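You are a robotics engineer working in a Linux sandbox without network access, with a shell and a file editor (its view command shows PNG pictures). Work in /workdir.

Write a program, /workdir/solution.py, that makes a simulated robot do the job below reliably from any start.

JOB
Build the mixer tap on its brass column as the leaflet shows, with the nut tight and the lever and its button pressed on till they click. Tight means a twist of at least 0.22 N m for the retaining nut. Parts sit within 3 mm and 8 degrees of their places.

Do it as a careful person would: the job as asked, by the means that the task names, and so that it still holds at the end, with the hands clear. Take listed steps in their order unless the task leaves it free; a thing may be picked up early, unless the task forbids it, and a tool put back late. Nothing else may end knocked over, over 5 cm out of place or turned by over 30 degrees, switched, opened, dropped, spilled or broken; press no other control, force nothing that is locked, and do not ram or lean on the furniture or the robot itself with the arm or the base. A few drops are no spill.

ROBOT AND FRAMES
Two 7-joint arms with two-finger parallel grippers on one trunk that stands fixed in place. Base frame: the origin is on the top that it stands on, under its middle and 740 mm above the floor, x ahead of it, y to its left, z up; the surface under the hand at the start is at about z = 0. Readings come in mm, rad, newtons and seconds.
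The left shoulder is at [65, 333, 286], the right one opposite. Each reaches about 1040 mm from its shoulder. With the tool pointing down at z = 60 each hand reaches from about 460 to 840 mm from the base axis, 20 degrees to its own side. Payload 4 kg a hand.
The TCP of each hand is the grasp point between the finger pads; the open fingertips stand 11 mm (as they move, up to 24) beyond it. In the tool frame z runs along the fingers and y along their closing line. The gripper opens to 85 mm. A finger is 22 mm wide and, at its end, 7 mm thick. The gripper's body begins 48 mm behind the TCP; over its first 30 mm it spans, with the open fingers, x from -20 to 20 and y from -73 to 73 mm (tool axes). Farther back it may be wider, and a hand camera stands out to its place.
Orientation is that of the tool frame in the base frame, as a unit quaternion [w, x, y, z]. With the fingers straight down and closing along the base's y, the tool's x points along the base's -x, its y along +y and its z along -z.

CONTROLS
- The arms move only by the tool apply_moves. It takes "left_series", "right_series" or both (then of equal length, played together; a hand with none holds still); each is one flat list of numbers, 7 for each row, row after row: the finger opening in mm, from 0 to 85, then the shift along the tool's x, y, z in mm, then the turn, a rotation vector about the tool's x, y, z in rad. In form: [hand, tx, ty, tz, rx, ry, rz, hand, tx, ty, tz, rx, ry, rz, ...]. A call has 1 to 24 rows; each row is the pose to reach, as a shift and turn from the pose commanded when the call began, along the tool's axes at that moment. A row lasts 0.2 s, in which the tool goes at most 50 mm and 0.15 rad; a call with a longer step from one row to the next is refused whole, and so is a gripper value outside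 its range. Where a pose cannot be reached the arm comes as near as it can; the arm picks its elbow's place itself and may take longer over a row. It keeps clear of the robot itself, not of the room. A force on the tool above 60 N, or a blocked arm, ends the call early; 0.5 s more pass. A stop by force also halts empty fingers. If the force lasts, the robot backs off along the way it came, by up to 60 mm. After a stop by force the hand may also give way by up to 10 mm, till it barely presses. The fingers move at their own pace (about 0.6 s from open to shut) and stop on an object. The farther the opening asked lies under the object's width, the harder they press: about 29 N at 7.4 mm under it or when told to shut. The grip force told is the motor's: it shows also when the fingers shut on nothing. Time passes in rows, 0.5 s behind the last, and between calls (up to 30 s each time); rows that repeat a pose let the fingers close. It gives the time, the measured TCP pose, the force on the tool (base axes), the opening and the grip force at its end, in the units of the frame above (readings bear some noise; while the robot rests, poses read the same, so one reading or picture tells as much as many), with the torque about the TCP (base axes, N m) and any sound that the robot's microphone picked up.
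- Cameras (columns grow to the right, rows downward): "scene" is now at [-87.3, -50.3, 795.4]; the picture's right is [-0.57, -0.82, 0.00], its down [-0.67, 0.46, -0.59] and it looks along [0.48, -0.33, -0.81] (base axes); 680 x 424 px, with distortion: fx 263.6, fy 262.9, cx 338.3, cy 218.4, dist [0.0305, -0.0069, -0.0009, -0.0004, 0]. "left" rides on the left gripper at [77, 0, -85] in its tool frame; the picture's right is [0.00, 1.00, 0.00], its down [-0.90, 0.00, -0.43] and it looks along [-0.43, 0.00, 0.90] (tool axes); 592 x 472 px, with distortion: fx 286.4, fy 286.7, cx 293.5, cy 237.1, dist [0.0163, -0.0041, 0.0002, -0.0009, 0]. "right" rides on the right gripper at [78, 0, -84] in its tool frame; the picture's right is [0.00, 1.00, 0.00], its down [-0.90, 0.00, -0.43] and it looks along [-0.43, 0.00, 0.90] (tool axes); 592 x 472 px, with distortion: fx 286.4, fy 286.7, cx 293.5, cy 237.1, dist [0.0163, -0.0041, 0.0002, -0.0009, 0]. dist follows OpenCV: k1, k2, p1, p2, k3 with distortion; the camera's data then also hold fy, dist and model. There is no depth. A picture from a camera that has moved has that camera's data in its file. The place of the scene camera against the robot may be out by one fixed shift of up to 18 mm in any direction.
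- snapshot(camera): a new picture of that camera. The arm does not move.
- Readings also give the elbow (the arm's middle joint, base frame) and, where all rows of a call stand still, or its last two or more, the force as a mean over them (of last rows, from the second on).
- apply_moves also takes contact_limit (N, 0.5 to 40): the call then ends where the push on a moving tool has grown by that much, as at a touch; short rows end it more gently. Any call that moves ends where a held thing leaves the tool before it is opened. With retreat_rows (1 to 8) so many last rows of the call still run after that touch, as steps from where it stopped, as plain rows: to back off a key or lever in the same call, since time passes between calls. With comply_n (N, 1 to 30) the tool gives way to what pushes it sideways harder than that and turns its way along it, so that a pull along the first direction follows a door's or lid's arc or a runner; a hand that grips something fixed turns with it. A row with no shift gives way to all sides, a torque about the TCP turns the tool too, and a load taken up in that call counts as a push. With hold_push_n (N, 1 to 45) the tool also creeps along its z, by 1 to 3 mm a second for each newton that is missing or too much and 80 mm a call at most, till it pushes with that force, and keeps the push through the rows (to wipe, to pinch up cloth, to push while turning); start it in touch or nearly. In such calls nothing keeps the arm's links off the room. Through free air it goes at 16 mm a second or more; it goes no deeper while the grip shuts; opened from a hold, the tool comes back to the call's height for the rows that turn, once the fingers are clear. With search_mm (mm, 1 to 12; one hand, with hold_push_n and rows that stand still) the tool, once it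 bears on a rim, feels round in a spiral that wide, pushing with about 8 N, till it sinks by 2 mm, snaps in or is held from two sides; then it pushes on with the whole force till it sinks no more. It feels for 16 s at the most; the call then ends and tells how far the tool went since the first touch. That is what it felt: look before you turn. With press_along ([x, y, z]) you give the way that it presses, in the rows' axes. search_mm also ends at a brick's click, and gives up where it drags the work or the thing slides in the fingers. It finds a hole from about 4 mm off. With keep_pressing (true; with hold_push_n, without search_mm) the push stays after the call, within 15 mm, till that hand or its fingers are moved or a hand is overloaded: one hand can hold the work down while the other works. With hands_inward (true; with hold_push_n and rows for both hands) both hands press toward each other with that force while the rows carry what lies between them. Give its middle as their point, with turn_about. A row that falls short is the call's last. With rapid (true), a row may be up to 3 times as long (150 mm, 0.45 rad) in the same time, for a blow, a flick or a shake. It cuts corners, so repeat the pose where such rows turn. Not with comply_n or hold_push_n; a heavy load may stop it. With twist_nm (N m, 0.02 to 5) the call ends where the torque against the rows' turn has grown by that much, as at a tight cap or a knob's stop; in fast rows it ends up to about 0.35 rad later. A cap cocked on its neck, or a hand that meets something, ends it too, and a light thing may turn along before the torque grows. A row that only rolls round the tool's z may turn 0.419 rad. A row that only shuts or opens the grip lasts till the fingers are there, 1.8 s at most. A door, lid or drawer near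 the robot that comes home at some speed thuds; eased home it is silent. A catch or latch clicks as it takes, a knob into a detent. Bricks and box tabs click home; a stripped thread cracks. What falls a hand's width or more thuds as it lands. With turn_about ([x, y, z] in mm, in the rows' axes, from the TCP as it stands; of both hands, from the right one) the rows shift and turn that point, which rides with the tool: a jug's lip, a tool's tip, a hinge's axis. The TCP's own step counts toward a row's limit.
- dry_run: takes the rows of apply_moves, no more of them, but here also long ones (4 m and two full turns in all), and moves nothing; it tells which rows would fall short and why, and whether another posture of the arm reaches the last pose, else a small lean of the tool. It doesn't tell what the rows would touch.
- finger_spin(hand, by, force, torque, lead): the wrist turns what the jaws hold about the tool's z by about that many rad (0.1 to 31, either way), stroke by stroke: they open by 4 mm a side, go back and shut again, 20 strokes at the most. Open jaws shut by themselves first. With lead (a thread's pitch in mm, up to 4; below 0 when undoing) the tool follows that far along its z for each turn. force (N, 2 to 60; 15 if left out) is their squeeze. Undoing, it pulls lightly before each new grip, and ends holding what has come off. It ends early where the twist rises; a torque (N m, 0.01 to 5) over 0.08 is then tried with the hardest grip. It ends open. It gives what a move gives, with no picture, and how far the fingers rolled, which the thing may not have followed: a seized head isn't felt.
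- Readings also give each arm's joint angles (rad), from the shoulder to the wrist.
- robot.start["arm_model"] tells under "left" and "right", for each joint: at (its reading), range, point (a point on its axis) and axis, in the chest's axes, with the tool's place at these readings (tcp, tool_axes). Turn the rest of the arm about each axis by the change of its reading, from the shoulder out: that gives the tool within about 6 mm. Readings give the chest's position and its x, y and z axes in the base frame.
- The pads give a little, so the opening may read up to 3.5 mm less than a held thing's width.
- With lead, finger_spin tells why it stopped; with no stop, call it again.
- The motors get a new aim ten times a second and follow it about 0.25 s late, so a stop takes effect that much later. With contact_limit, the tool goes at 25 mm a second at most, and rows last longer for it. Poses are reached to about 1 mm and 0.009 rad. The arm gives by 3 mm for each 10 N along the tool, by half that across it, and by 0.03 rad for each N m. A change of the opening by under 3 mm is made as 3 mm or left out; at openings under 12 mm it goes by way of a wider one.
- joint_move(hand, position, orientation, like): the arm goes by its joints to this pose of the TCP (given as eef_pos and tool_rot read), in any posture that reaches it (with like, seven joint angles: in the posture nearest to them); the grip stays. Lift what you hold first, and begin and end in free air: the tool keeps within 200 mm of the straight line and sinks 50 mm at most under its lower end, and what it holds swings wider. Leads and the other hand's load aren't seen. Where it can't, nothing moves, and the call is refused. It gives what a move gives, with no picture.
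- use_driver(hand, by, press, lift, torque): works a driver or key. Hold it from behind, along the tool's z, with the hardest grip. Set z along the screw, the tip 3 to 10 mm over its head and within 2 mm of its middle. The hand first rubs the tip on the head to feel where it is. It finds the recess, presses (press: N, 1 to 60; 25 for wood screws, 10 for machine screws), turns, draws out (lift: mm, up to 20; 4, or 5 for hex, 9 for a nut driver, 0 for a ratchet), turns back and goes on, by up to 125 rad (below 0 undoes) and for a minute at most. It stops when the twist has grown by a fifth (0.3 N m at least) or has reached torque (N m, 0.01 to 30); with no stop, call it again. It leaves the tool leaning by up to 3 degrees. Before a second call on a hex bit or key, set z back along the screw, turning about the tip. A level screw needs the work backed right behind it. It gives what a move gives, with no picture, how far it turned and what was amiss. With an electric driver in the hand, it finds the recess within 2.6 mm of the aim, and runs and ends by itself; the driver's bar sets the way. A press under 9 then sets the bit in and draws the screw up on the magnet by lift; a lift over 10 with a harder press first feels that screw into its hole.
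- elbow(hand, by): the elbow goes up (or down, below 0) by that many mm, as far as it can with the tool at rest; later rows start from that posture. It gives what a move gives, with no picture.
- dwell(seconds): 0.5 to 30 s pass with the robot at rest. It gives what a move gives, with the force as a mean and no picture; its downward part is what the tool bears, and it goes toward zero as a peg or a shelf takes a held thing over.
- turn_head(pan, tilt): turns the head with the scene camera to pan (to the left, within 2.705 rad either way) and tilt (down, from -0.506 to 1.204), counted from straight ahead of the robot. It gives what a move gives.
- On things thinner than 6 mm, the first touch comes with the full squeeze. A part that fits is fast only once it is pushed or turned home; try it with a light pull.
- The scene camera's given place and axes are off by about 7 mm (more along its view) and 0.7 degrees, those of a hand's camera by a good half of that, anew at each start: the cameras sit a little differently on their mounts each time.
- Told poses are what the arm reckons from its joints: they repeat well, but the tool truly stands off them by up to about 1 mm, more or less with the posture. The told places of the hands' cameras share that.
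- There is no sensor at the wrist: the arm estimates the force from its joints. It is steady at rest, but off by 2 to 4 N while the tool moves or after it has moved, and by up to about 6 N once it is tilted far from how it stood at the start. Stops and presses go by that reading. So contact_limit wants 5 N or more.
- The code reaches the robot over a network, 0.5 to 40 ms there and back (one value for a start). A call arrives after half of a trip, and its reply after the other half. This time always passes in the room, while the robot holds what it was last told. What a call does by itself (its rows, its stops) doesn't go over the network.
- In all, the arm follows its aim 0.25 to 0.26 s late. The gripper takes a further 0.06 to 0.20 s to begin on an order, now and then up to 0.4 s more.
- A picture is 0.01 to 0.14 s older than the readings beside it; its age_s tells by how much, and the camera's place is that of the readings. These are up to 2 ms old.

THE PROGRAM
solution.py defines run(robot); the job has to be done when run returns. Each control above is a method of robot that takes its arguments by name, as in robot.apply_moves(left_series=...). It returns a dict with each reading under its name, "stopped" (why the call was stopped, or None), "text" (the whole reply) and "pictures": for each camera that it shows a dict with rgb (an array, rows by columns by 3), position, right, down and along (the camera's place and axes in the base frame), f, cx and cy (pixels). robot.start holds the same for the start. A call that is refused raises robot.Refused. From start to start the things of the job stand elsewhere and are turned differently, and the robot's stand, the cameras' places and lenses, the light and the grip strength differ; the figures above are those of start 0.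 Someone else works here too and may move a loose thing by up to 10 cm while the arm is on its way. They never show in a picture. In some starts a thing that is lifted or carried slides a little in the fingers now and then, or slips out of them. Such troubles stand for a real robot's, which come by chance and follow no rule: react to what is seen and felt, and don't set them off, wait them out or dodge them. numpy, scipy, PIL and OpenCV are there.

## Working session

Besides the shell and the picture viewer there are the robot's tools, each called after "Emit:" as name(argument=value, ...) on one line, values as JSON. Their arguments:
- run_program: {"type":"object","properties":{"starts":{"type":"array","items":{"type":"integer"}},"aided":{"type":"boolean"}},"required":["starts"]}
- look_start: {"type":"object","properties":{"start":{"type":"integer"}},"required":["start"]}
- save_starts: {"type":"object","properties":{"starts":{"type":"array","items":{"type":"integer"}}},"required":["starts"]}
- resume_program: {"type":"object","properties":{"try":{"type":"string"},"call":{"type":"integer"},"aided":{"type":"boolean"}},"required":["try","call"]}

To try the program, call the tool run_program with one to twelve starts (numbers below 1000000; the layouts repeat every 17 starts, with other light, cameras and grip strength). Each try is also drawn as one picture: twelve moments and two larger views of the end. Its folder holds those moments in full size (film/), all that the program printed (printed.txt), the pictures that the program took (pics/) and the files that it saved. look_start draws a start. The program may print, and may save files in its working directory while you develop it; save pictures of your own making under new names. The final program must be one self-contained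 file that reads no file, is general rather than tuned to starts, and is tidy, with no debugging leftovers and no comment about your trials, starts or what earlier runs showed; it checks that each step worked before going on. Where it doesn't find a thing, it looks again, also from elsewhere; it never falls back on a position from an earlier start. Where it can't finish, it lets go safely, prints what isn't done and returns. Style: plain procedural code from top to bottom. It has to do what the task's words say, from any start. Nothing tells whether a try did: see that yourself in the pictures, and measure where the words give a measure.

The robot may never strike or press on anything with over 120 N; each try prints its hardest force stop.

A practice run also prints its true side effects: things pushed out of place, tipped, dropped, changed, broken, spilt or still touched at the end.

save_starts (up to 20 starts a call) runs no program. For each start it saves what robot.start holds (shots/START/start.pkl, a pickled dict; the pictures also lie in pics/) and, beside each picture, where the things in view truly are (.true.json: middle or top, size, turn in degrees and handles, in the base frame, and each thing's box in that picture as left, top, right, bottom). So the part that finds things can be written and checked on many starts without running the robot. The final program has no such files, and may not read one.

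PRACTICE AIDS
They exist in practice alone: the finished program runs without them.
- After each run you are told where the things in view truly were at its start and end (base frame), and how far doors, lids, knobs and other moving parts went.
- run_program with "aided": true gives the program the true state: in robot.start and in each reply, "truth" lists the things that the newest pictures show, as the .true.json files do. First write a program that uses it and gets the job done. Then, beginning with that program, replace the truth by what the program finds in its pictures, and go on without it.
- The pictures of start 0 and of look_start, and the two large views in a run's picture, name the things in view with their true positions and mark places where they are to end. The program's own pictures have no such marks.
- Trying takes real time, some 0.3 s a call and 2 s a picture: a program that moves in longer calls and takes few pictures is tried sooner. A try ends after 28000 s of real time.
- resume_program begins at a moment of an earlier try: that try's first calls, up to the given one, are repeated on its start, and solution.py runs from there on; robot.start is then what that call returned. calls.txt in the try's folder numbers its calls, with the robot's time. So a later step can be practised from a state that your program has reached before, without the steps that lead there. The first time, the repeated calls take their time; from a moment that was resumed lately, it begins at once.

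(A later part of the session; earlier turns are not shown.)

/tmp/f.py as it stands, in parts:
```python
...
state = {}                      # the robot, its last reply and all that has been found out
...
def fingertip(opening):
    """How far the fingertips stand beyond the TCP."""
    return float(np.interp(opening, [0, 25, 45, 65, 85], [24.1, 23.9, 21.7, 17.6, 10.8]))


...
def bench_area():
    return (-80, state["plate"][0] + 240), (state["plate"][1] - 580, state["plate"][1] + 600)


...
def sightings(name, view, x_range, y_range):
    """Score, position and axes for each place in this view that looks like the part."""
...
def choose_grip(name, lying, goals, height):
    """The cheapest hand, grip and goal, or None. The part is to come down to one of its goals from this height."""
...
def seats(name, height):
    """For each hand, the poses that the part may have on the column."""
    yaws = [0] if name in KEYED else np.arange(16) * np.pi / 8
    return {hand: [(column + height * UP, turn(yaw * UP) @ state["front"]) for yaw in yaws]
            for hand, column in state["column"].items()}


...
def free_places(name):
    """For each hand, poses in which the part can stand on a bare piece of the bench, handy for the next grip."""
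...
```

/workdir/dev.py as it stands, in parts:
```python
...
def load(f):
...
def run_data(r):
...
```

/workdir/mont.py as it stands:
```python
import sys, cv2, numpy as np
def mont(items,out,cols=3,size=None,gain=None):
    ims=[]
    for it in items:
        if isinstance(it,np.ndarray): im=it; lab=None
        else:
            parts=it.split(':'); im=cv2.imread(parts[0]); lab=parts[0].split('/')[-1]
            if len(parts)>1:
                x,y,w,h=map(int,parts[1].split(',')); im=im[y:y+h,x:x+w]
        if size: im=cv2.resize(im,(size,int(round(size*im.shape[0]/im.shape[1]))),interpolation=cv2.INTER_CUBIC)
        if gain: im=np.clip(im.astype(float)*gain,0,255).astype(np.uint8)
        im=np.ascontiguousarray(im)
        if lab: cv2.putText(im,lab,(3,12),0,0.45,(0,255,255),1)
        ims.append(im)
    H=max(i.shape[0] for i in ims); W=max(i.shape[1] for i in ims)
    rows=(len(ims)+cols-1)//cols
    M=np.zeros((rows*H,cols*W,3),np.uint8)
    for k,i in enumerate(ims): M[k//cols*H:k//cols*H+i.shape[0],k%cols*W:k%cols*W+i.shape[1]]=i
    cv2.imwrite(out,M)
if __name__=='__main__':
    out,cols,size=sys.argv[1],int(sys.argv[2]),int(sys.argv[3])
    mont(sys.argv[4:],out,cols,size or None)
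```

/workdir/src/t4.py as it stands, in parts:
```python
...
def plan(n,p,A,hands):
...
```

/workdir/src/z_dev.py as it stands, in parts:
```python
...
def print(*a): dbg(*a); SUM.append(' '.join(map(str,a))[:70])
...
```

```bash
cd /workdir; sed -n '/== spout/,/== cartridge/p' runs/057_start7108/log.txt | cut -c1-170; grep -i "swi\|swu\|spout yaw" runs/057_start7106/log.txt runs/057_start7108/log.txt | grep -v " T "; python - <<'E'
import re
L=open('runs/056_start7108/calls.txt').read().split('\n')
print(' ; '.join(l for l in L if l and 250<float(l.split()[1])<460 and 'dry' not in l))
E
ls runs/056_start7108/pics | grep png | tr '\n' ' '
```

```text
== spout call 172 t 263.2 q3 0.747
 room []
 inspect spout [242. 143.  11.] ['0.54 [244. 148.]']
 plan left True 15.5 tilt 0.23 [101.   0.  59.]
 hover [ 0.9  0.8 -0.8] 0.52
  T lying [-0.2  3.2  4.3] tilt 12 13 yaw 0
Trying again, since a finger met something beside the spout.
 inspect spout [244. 148.  11.] ['0.56 [244. 148.]']
 plan left True 16.2 tilt 0.03 [57.  0. 43.]
 hover [-1.7 -1.8 -4.7] 0.69
  T lying [-1.9  0.9 -0.2] tilt 13 13 yaw -1
 shut 21.2
  T hold [-1.1 -0.  -0.3] tilt 13 13 yaw -0
  hub [-0.1  0.5] [-1.1  0.4] 0.42
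  T hold [-0.5 -0.4 -1. ] tilt 1 0 yaw 0
  hub [-0.   6.4] [-7.2  0.4] 0.39
  lag -1.0
 lowered True -1.3
 spout yaw 0.3 0.55 [-90.0]
 T built [('swivel spout', [311.0, -135.0, 78.0], 2)]
== glide ring call 261 t 425.5 q3 1.449
 inspect glide ring [150.  24.   0.] ['0.95 [150.  24.]']
 plan right True 1.3 tilt 0.0 [-0. -0. 21.]
untwist left [ 1.2  0.1  1.3  1.8 -0.1  1.4  0.1]
 hover [ 0.  -0.4 -0. ] 0.91
 footness [-0.6 -2.2 -2.2 -2.9] -6.6
  T lying [0.3 0.4 0. ] tilt 0 0 
 shut 56.4
  T hold [0.2 0.4 0. ] tilt 0 0 
  T hold [ 0.6 -0.5 -0.3] tilt 0 0 
 lowered True 0.6
 T built [('glide ring', [386.0, -135.0, 87.0], 2), ('glide ring', [385.0, -135.0, 36.0], 0)]
== cartridge call 285 t 466.1 q3 1.34
runs/057_start7106/log.txt: spout yaw 0.6 0.9 [-90.0]
runs/057_start7106/log.txt: spout yaw 0.2 0.65 [-90.0]
runs/057_start7108/log.txt: spout yaw 0.3 0.55 [-90.0]
runs/057_start7108/log.txt: spout yaw -1.3 0.55 [-91.0]
runs/057_start7108/log.txt: swing right -0.024 0.0
runs/057_start7108/log.txt:  swung [-0.1  0.9  0.4] 20.8 [ 1.8 -1.2  2.7]
runs/057_start7108/log.txt: spout yaw -0.1 0.5 [-90.0]
163 251.4 s apply_moves ; 164 254.3 s apply_moves ; 165 255.6 s apply_moves ; 166 256.9 s apply_moves ; 168 266.0 s apply_moves ; 170 269.6 s apply_moves ; 171 269.6 s snapshot ; 173 274.2 s apply_moves ; 174 276.7 s apply_moves ; 175 276.7 s snapshot ; 177 281.3 s apply_moves ; 178 285.8 s apply_moves ; 179 287.3 s apply_moves ; 180 287.3 s snapshot ; 182 291.4 s apply_moves ; 183 291.5 s snapshot ; 185 295.0 s apply_moves ; 186 297.9 s joint_move ; 188 300.8 s apply_moves ; 189 300.8 s snapshot ; 191 303.2 s apply_moves ; 192 303.2 s snapshot ; 194 305.0 s apply_moves ; 195 305.0 s snapshot ; 197 309.6 s apply_moves ; 198 311.5 s apply_moves ; 199 311.5 s snapshot ; 201 315.4 s apply_moves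 ; 202 315.5 s snapshot ; 204 320.0 s apply_moves ; 205 321.9 s apply_moves ; 206 321.9 s snapshot ; 208 326.5 s apply_moves ; 209 329.4 s apply_moves ; 210 329.4 s snapshot ; 212 357.2 s apply_moves ; 213 357.2 s snapshot ; 215 363.5 s apply_moves ; 217 368.5 s apply_moves ; 218 369.8 s apply_moves ; 219 369.8 s snapshot ; 220 374.1 s apply_moves ; 221 375.6 s apply_moves ; 222 377.3 s apply_moves ; 224 381.9 s apply_moves ; 225 383.2 s apply_moves ; 226 383.2 s snapshot ; 227 384.4 s apply_moves ; 228 385.3 s apply_moves ; 229 386.2 s apply_moves ; 230 387.1 s apply_moves ; 231 388.1 s apply_moves ; 232 389.0 s apply_moves ; 233 390.7 s apply_moves ; 234 391.8 s apply_moves ; 235 391.8 s snapshot ; 236 392.8 s apply_moves ; 237 393.7 s apply_moves ; 238 394.6 s apply_moves ; 239 396.4 s apply_moves ; 240 397.5 s apply_moves ; 241 397.5 s snapshot ; 242 398.5 s apply_moves ; 243 399.4 s apply_moves ; 244 400.3 s apply_moves ; 245 401.2 s apply_moves ; 246 402.1 s apply_moves ; 247 403.0 s apply_moves ; 248 404.7 s apply_moves ; 249 405.8 s apply_moves ; 250 405.8 s snapshot ; 251 406.8 s apply_moves ; 252 407.7 s apply_moves ; 253 408.6 s apply_moves ; 254 409.5 s apply_moves ; 255 410.6 s apply_moves ; 256 411.5 s apply_moves ; 257 413.3 s apply_moves ; 258 414.2 s apply_moves ; 259 414.2 s snapshot ; 260 415.4 s apply_moves ; 261 416.3 s apply_moves ; 262 417.2 s apply_moves ; 263 418.1 s apply_moves ; 264 419.0 s apply_moves ; 265 419.9 s apply_moves ; 266 421.6 s apply_moves ; 267 422.7 s apply_moves ; 269 425.4 s apply_moves ; 270 426.1 s apply_moves ; 271 427.8 s apply_moves ; 272 429.1 s apply_moves ; 274 437.6 s apply_moves ; 275 437.6 s snapshot ; 277 442.2 s apply_moves ; 278 444.7 s apply_moves ; 279 444.7 s snapshot ; 281 449.3 s apply_moves ; 282 453.8 s apply_moves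 ; 283 455.3 s apply_moves ; 284 455.3 s snapshot ; 286 459.5 s apply_moves ; 287 459.5 s snapshot
000_left.png 000_right.png 000_scene.png 014_left.png 019_left.png 023_left.png 028_left.png 033_left.png 037_left.png 042_left.png 051_right.png 056_right.png 060_right.png 065_right.png 071_right.png 076_right.png 080_right.png 087_left.png 092_left.png 098_left.png 101_left.png 107_right.png 110_right.png 114_right.png 118_right.png 122_right.png 126_right.png 131_right.png 136_right.png 140_right.png 146_right.png 149_right.png 154_right.png 157_right.png 176_right.png 180_right.png 201_left.png 205_left.png 211_left.png 214_left.png 221_right.png 224_right.png 227_right.png 231_right.png 235_right.png 239_right.png 243_right.png 247_right.png 253_left.png 261_left.png 270_left.png 277_left.png 286_left.png 295_left.png 312_left.png 317_left.png 322_left.png 325_left.png 332_right.png 335_right.png 338_right.png 342_right.png 345_right.png 349_right.png 354_right.png 357_right.png 361_right.png 367_left.png 371_left.png 377_right.png 390_left.png 394_left.png 402_left.png 405_left.png 410_right.png 413_right.png 416_right.png 421_right.png 424_right.png 428_right.png 432_right.png 435_right.png 441_left.png 446_right.png 452_left.png 459_right.png 468_right.png 472_right.png 480_right.png 489_right.png 493_right.png 496_right.png 501_left.png 507_right.png 512_right.png 527_right.png 530_right.png 533_right.png 538_right.png 541_right.png 558_right.png 561_right.png 565_right.png 569_right.png 572_right.png 606_left.png 609_left.png 613_left.png 617_left.png 623_right.png 642_right.png 645_right.png 649_right.png 653_right.png 656_right.png 675_right.png 678_right.png 682_right.png 686_right.png 691_right.png 714_right.png 717_right.png 720_right.png 724_right.png 728_right.png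 742_right.png 755_right.png 
```

```bash
cd /workdir; python - <<'E'
import cv2,numpy as np,json
ims=[cv2.imread(f'runs/056_start7108/pics/{n}_left.png') for n in (253,261,270,277,286,295)]
for im,n in zip(ims,(253,261,270,277,286,295)): cv2.putText(im,str(n),(5,25),0,0.8,(255,255,255),2)
cv2.imwrite('v/a.png',np.vstack([np.hstack(ims[:3]),np.hstack(ims[3:])]))
for n in (253,261,270,277,286,295):
    j=json.load(open(f'runs/056_start7108/pics/{n}_left.json')); print(n,j['position'],j['along'])
E
```

```text
253 [303.0, 190.0, 219.4] [0.163, 0.1433, -0.9761]
261 [360.9, -134.2, 274.2] [-0.4312, 0.0027, -0.9022]
270 [363.8, -133.4, 262.2] [-0.4423, 0.0008, -0.8969]
277 [364.5, -133.6, 261.9] [-0.4408, 0.0014, -0.8975]
286 [363.3, -134.8, 262.3] [-0.4442, 0.0024, -0.8959]
295 [363.4, -132.2, 262.7] [-0.435, -0.0041, -0.9004]
```

View /workdir/v/a.png

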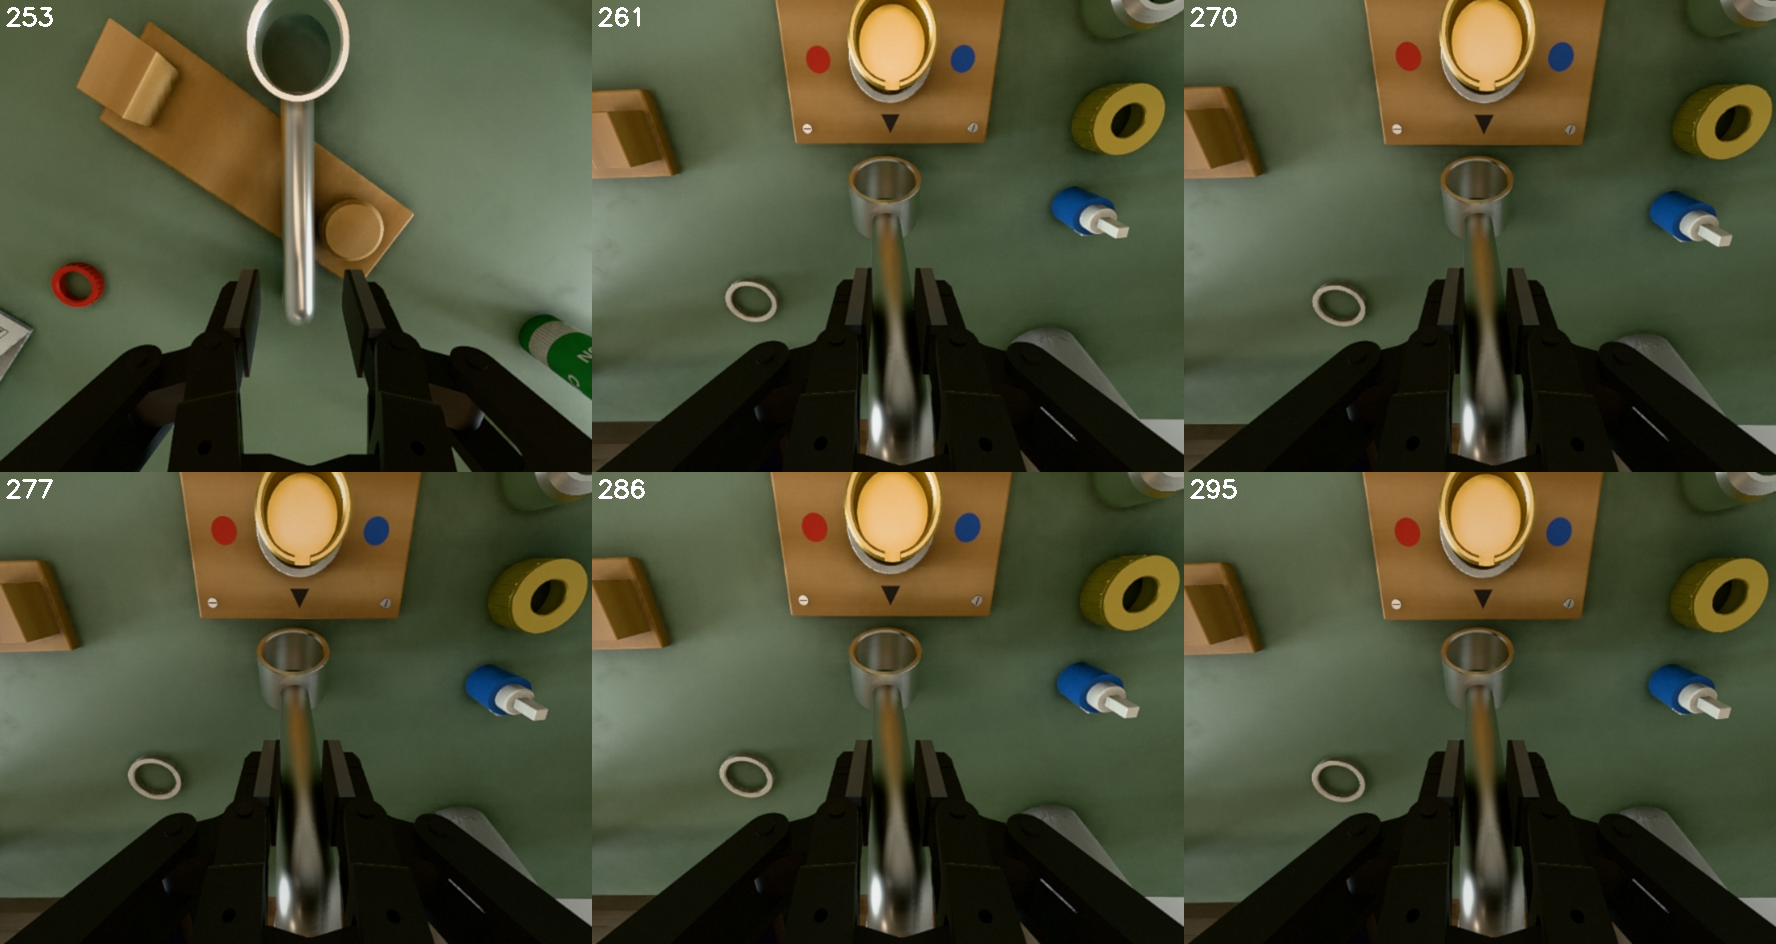

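```bash
cd /workdir; python - <<'E'
import glob,re
for f in sorted(glob.glob('runs/0[3-5]*/log.txt')):
    L=open(f).read().split('\n'); name=None; plan=None
    for i,l in enumerate(L):
        if l.startswith('=='): name=l.split(' call')[0][3:]
        if l.startswith(' inspect') or l.startswith(' study'): cur=l.split()[1]
        if l.startswith(' plan') and cur=='spout': plan=l
        if l.startswith('  hub') and plan:
            m=re.search(r'\[ *([-\d.]+)',plan)
            print(int(float(m[1])),f.split('/')[1],plan[6:48],l); plan=None
E
```

```text
57 030_start138 left True 16.0 tilt 0.02 [57.  0. 43.]   hub [-0.1 -0.4] [-1.1 -0.1] 0.51
57 030_start139 right True 11.7 tilt 0.03 [57.  0. 43.]   hub [1.  2.5] [-4.4 -1. ] 0.56
57 030_start140 left True 3.3 tilt 0.02 [57.  0. 43.]   hub [-2.  -0.8] [ 3.3 -0.9] 0.49
59 030_start142 left True 5.8 tilt 0.48 [59. -4. 42.]   hub [-0.9 -1.3] [1.6 7.5] 0.32
59 030_start143 left True 4.9 tilt 0.46 [59. -4. 42.]   hub [-0.5  0.9] [ 0.3 -0.5] 0.63
85 030_start144 right True 8.6 tilt 0.21 [85.  2. 53.]   hub [-0.6 -3.2] [2.5 1.4] 0.53
56 034_start204 right True 22.4 tilt 0.57 [56.  8. 39.]   hub [ 0.3 -0.8] [ 0.  -1.6] 0.33
57 034_start207 right True 10.3 tilt 0.02 [57.  0. 43.]   hub [0.2 1.9] [-3.8 -1.5] 0.58
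57 034_start209 right True 4.9 tilt 0.04 [57.  0. 43.]   hub [0.8 0.5] [-2.3 -0. ] 0.52
57 034_start213 right True 1.6 tilt 0.04 [57.  0. 43.]   hub [ 0.7 -0.2] [-1.6 -4.6] 0.56
57 034_start215 left True 5.5 tilt 0.38 [57.  4. 42.]   hub [ 0.1 -1.9] [ 4.  -3.1] 0.48
59 034_start219 right True 1.6 tilt 0.24 [59.  0. 43.]   hub [-0.3  3.6] [-3.5 -0.5] 0.5
59 035_start211 left True 4.9 tilt 0.46 [59. -4. 42.]   hub [-0.3 -1. ] [ 1.9 -1.2] 0.5
73 035_start212 right True 7.7 tilt 0.44 [73.  4. 48.]   hub [ 0.  -6.8] [4.2 2.2] 0.53
57 035_start218 right True 1.6 tilt 0.03 [57.  0. 43.]   hub [1.3 2.7] [-4.6  0.8] 0.39
57 035_start221 right True 1.2 tilt 0.04 [57.  0. 43.]   hub [0.1 0.6] [-0.8 -0.1] 0.46
57 035_start238 right True 1.5 tilt 0.04 [57.  0. 43.]   hub [0.7 0.4] [-2.  -2.1] 0.59
57 035_start255 right True 1.2 tilt 0.04 [57.  0. 43.]   hub [-0.1  0.2] [-1.7 -1.7] 0.57
59 037_start1004 left True 3.6 tilt 0.3 [59. -2. 43.]   hub [-0.3 -0.5] [0.2 1.5] 0.5
57 037_start1005 left True 16.2 tilt 0.03 [57.  0. 43.]   hub [ 1.  -0.5] [1.2 7.2] 0.41
85 037_start1007 left True 5.7 tilt 0.03 [85.  0. 53.]   hub [  0.3 -12.1] [ 7.  -1.3] 0.37
59 037_start1009 left True 5.7 tilt 0.46 [59. -4. 42.]   hub [-0.5 -3.1] [0.5 5.8] 0.61
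57 037_start1013 right True 17.2 tilt 0.19 [57.  2. 43.]   hub [ 0.1 -3. ] [ 0.8 -1.7] 0.57
59 037_start1015 right True 1.8 tilt 0.22 [59.  0. 43.]   hub [ 0.6 -2.9] [0.4 2.7] 0.38
57 039_start301 right True 1.3 tilt 0.02 [57.  0. 43.]   hub [-0.5 -3.5] [ 0.7 -0.8] 0.43
57 039_start302 right True 2.2 tilt 0.01 [57.  0. 43.]   hub [ 0.2 -0.7] [-0.1 -0.4] 0.6
59 039_start303 right True 1.2 tilt 0.13 [59.  0. 43.]   hub [-0.4 -1.5] [ 0.7 -0.4] 0.51
57 040_start1003 right True 1.4 tilt 0.04 [57.  0. 43.]   hub [0.5 0.4] [-1.9 -0.7] 0.59
59 040_start1006 right True 9.8 tilt 0.11 [59.  0. 43.]   hub [-0.  -3.5] [2.9 0.6] 0.62
55 040_start1008 right True 8.1 tilt 0.26 [55. -2. 42.]   hub [-1.3  0.8] [ 0.  -0.6] 0.48
59 040_start1010 left True 4.9 tilt 0.45 [59. -4. 42.]   hub [-1.  -2.3] [2.6 0.5] 0.45
73 040_start1011 right True 7.7 tilt 0.45 [73.  4. 48.]   hub [ 0.3 -3.9] [ 3.9 -0.3] 0.4
57 040_start1012 right True 1.5 tilt 0.01 [57.  0. 43.]   hub [-0.8 -1.8] [0.4 0.1] 0.65
57 040_start1014 left True 5.5 tilt 0.38 [57.  4. 42.]   hub [-0.4  2. ] [-1.   0.9] 0.55
57 040_start1016 right True 2.3 tilt 0.2 [57. -2. 43.]   hub [-0.   0.7] [-1.7 -0.3] 0.56
57 040_start1017 right True 1.6 tilt 0.03 [57.  0. 43.]   hub [0.4 1. ] [-2.9  0.7] 0.6
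59 040_start1018 right True 1.6 tilt 0.24 [59.  0. 43.]   hub [0.4 2.3] [-3.6 -0.4] 0.55
59 040_start1019 left True 3.2 tilt 0.3 [59.  2. 43.]   hub [ 1.2 -1.7] [-0.1  1.7] 0.49
59 041_start1006 right True 9.4 tilt 0.11 [59.  0. 43.]   hub [-0.4 -4.6] [ 5.2 -3.4] 0.6
59 041_start1019 left True 3.2 tilt 0.31 [59.  2. 43.]   hub [ 0.1 -3.3] [ 0.1 -0.1] 0.56
57 041_start2000 left True 5.4 tilt 0.39 [57.  4. 42.]   hub [ 0.  -3.3] [1.7 0.4] 0.53
59 041_start2001 right True 1.8 tilt 0.23 [59.  0. 43.]   hub [0.7 0.5] [-2.9 -1.6] 0.61
57 041_start2002 right True 1.2 tilt 0.01 [57.  0. 43.]   hub [ 0.2 -2.1] [ 1.3 -0.5] 0.63
57 041_start2003 right True 1.6 tilt 0.02 [57.  0. 43.]   hub [-0.3  1.4] [-3.1 -0.5] 0.57
59 041_start2004 right True 1.6 tilt 0.23 [59.  0. 43.]   hub [1.1 1.2] [-3.1  0.7] 0.5
59 041_start2005 left True 3.2 tilt 0.31 [59.  2. 43.]   hub [ 0.1 -1.6] [0.5 2.1] 0.52
57 041_start2006 right True 1.3 tilt 0.03 [57.  0. 43.]   hub [ 0.6 -2.3] [-0.6 -0.5] 0.54
59 041_start2007 left True 3.6 tilt 0.3 [59. -2. 43.]   hub [0.2 0.4] [0.4 1.6] 0.37
57 041_start2008 left True 16.1 tilt 0.03 [57.  0. 43.]   hub [-0.2  0.8] [-0.5  3.8] 0.47
57 041_start2009 right True 10.4 tilt 0.03 [57.  0. 43.]   hub [0.2 1.6] [-3.4 -2.9] 0.46
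57 043_start3010 right True 2.5 tilt 0.01 [57.  0. 43.]   hub [-0.2 -1.4] [2.6 4.5] 0.56
57 043_start3013 left True 1.8 tilt 0.01 [57.  0. 43.]   hub [ 0.5 -2.7] [ 1.6 -6.6] 0.36
59 043_start3014 right True 3.4 tilt 0.28 [59.  2. 43.]   hub [ 0.8 -0.5] [0.6 2.2] 0.61
57 043_start3015 left True 1.2 tilt 0.01 [57.  0. 43.]   hub [ 0.9 -1.1] [-0.5  2. ] 0.45
59 043_start3016 left True 4.9 tilt 0.42 [59. -4. 42.]   hub [ 0.3 -3.5] [3.1 4.6] 0.44
57 043_start3017 right True 2.3 tilt 0.19 [57.  2. 43.]   hub [ 0.3 -3. ] [1.8 2.2] 0.55
59 043_start3018 right True 1.4 tilt 0.19 [59.  0. 43.]   hub [-0.1 -3.2] [ 1.6 -1.5] 0.54
57 043_start3020 left True 5.5 tilt 0.38 [57.  4. 42.]   hub [-0.6 -1.8] [ 2.  -1.2] 0.43
57 045_start5008 right True 17.2 tilt 0.2 [57.  2. 43.]   hub [ 0.5 -0.1] [ 0.7 -6.3] 0.61
57 045_start5009 left True 5.5 tilt 0.38 [57.  4. 42.]   hub [-0.4 -2.5] [2.  0.7] 0.44
57 047_start3400 right True 1.1 tilt 0.02 [57.  0. 43.]   hub [ 0.6 -2.7] [ 0.8 -0.2] 0.5
59 047_start3401 left True 3.6 tilt 0.3 [59. -2. 43.]   hub [-0.8 -0.3] [-0.1 -3.9] 0.57
57 047_start3402 left True 15.9 tilt 0.03 [57.  0. 43.]   hub [ 0.3 -2.1] [1.5 5.7] 0.51
71 047_start3404 left True 5.7 tilt 0.2 [71.  2. 48.]   hub [ 0.1 -5.5] [2.5 0.7] 0.58
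57 047_start3404 right True 5.4 tilt 0.19 [57. -2. 43.]   hub [-0.  -2.6] [ 1.3 -0.8] 0.59
57 047_start3405 right True 5.1 tilt 0.03 [57.  0. 43.]   hub [ 0.4 -3.2] [1.  3.6] 0.53
59 047_start3406 left True 5.8 tilt 0.45 [59. -4. 42.]   hub [-0.3 -4.4] [2.3 8.6] 0.4
57 047_start3409 right True 9.1 tilt 0.04 [57.  0. 43.]   hub [ 0.1 -1.8] [ 0.7 -5.2] 0.57
59 048_start3418 left True 3.3 tilt 0.26 [59. -2. 43.]   hub [-1.4 -3.1] [2.7 0.1] 0.58
59 048_start3420 right True 9.5 tilt 0.17 [59.  0. 43.]   hub [0.5 0.8] [ 0.5 -3.7] 0.53
57 048_start3428 left True 5.4 tilt 0.38 [57.  4. 42.]   hub [-0.5 -2.2] [ 2.3 -1.3] 0.37
59 048_start3429 right True 1.6 tilt 0.19 [59.  0. 43.]   hub [-0.2 -0.6] [ 0.2 -0.5] 0.49
57 048_start3430 right True 2.0 tilt 0.01 [57.  0. 43.]   hub [ 0.2 -0.5] [1.3 0.3] 0.45
59 048_start3431 right True 1.3 tilt 0.14 [59.  0. 43.]   hub [-0.9 -0.4] [-0.8  1. ] 0.45
57 048_start3432 right True 1.6 tilt 0.04 [57.  0. 43.]   hub [ 0.9 -0.3] [-0.6 -0.4] 0.31
59 048_start3433 left True 3.2 tilt 0.3 [59.  2. 43.]   hub [-0.1 -1.4] [ 1.6 -0. ] 0.38
59 049_start3405 right True 3.9 tilt 0.18 [59.  0. 43.]   hub [ 0.4 -3.5] [0.8 0. ] 0.52
85 049_start3408 right True 8.7 tilt 0.21 [85.  2. 53.]   hub [ 0.6 -3.2] [2.6 2.8] 0.61
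57 049_start3410 right True 11.8 tilt 0.21 [57.  2. 43.]   hub [-0.5 -2.2] [ 1.  -1.3] 0.37
57 049_start3413 right True 2.0 tilt 0.01 [57.  0. 43.]   hub [ 0. -2.] [1.8 0.4] 0.43
54 049_start3415 right True 3.0 tilt 0.16 [54.  0. 42.]   hub [-0.8 -0.9] [ 1.  -0.2] 0.56
59 049_start3418 left True 3.2 tilt 0.27 [59. -2. 43.]   hub [-1.2 -4.2] [ 2.7 -2.1] 0.55
57 049_start3421 left True 2.3 tilt 0.05 [57.  0. 43.]   hub [-0.4 -0.4] [ 0.2 -3.8] 0.31
59 049_start3423 left True 5.5 tilt 0.43 [59. -4. 42.]   hub [ 0.4 -2.2] [0.6 1.7] 0.47
59 049_start3424 left True 4.9 tilt 0.46 [59. -4. 42.]   hub [0.5 0.7] [-0.2 -1.4] 0.59
59 049_start3429 right True 1.6 tilt 0.18 [59.  0. 43.]   hub [ 0.1 -1.9] [ 3.  -4.1] 0.58
57 049_start3433 right True 1.3 tilt 0.01 [57.  0. 43.]   hub [-1.1 -3. ] [ 2.7 -1.4] 0.52
57 054_start6001 right True 1.2 tilt 0.03 [57.  0. 43.]   hub [ 0.2 -1. ] [-0.5  0.4] 0.56
85 054_start6009 right True 8.7 tilt 0.2 [85.  2. 53.]   hub [ 0.8 -7.1] [4.  0.2] 0.6
57 055_start7000 right True 2.3 tilt 0.2 [57. -2. 43.]   hub [-0.3 -0.4] [-0.6 -1.7] 0.62
57 055_start7001 right True 1.6 tilt 0.03 [57.  0. 43.]   hub [0.3 0.5] [-3.   0.1] 0.57
54 055_start7002 right True 3.0 tilt 0.16 [54.  0. 42.]   hub [0.  2.4] [-1.1 -0.4] 0.55
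59 055_start7003 left True 3.2 tilt 0.3 [59.  2. 43.]   hub [-0.1 -3.1] [ 1.8 -1.4] 0.46
57 055_start7004 right True 1.9 tilt 0.04 [57.  0. 43.]   hub [0.3 1.6] [-1.8  0.7] 0.53
59 055_start7005 left True 3.6 tilt 0.3 [59. -2. 43.]   hub [-0.5 -2.6] [0.3 0.8] 0.61
57 055_start7006 left True 15.8 tilt 0.03 [57.  0. 43.]   hub [-0.8  3.4] [-2.2  0.5] 0.52
57 057_start7106 right True 1.6 tilt 0.02 [57.  0. 43.]   hub [ 0.6 -3.4] [-1.2 -0.4] 0.51
57 057_start7108 left True 16.2 tilt 0.03 [57.  0. 43.]   hub [-0.1  0.5] [-1.1  0.4] 0.42
```

```bash
cd /workdir; export OMP_NUM_THREADS=1; grep -h "plan.*False" runs/0[3-5]*/log.txt | awk '{print $7,$8,$9}' | sort | uniq -c | sort -rn | head -20; cat > t_far.py <<'E'
exec(open('dev.py').read())
def dbg(*a): pass
G=grips
for r in sys.argv[1:]:
    d=run_data(r); L=d['log']
    i=[k for k,v in enumerate(L) if v['tag']=='spout inspect'][0]
    j=max(k for k in range(i) if L[k]['tag']=='glide ring left')
    state['views']=[v for v in L[j+1:i+1] if v['camera'] in d['column']]; state['built']=['foot ring','glide ring']
    t=[t for t in L[i]['truth'] if t['name']=='swivel spout'][0]
    found=sightings('spout',L[i],(t['centre'][0]-160,t['centre'][0]+160),(t['centre'][1]-160,t['centre'][1]+160)); lying=found[0][1:]
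    out=[]
    for lo,hi in ((0,64),(64,78),(78,92),(92,120)):
        grips=lambda n:[g for g in G(n) if lo<=(g[1][0]+g[1][1][:,2]*(fingertip(21)-13))[0]<hi]
        c=choose_grip('spout',lying,seats('spout',40),72); a=state['dbg_cost']
        c2=choose_grip('spout',lying,free_places('spout'),100); b=state['dbg_cost']
        out.append('%.1f(%.1f)'%(a,b))
    print(r,int(r.split('start')[1])%17,*out,flush=True)
E
python t_far.py 054_start6009 037_start1007 040_start1011 057_start7108 047_start3404 055_start7006
```

```text
      9 [56. 9. 37.]
      2 [ 71. -10.
      1 [98. -8. 55.]
      1 [61. 10. 37.]
      1 [58. -9. 38.]
      1 [57. 10. 36.]
      1 [55. 4. 41.]
      1 [ 55. -10.
054_start6009 8 16.8(16.5) 12.4(12.2) 8.7(7.6) 9.3(8.8)Traceback (most recent call last):
  File "/workdir/t_far.py", line 9, in <module>
    t=[t for t in L[i]['truth'] if t['name']=='swivel spout'][0]
                  ~~~~^^^^^^^^^
TypeError: 'NoneType' object is not iterable
```

```bash
cd /workdir; export OMP_NUM_THREADS=1; python - <<'E'
s=open('t_far.py').read()
s=s.replace("""    t=[t for t in L[i]['truth'] if t['name']=='swivel spout'][0]
    found=sightings('spout',L[i],(t['centre'][0]-160,t['centre'][0]+160),(t['centre'][1]-160,t['centre'][1]+160)); lying=found[0][1:]""","""    found=sightings('spout',L[i],*bench_area()); lying=found[0][1:]""")
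open('t_far.py','w').write(s)
E
python t_far.py 037_start1007 040_start1011 057_start7108 047_start3404 055_start7006 049_start3408 045_start5008
```

```text
037_start1007 4 7.6(8.6) 5.9(7.1) 5.7(6.2) 6.4(6.5)
040_start1011 8 12.3(11.6) 7.7(8.1) 8.6(8.2) 9.2(9.0)
057_start7108 2 16.1(13.5) 17.5(16.5) 17.3(16.2) 15.5(14.2)
047_start3404 4 7.7(6.7) 5.7(4.9) 5.8(4.8) 6.4(5.2)
055_start7006 2 15.8(13.1) 17.9(16.5) 18.1(16.8) 16.5(15.1)Traceback (most recent call last):
  File "/workdir/t_far.py", line 6, in <module>
    i=[k for k,v in enumerate(L) if v['tag']=='spout inspect'][0]
      ~~~~~~~~~~~~~~~~~~~~~~~~~~~~~~~~~~~~~~~~~~~~~~~~~~~~~~~~^^^
IndexError: list index out of range
```

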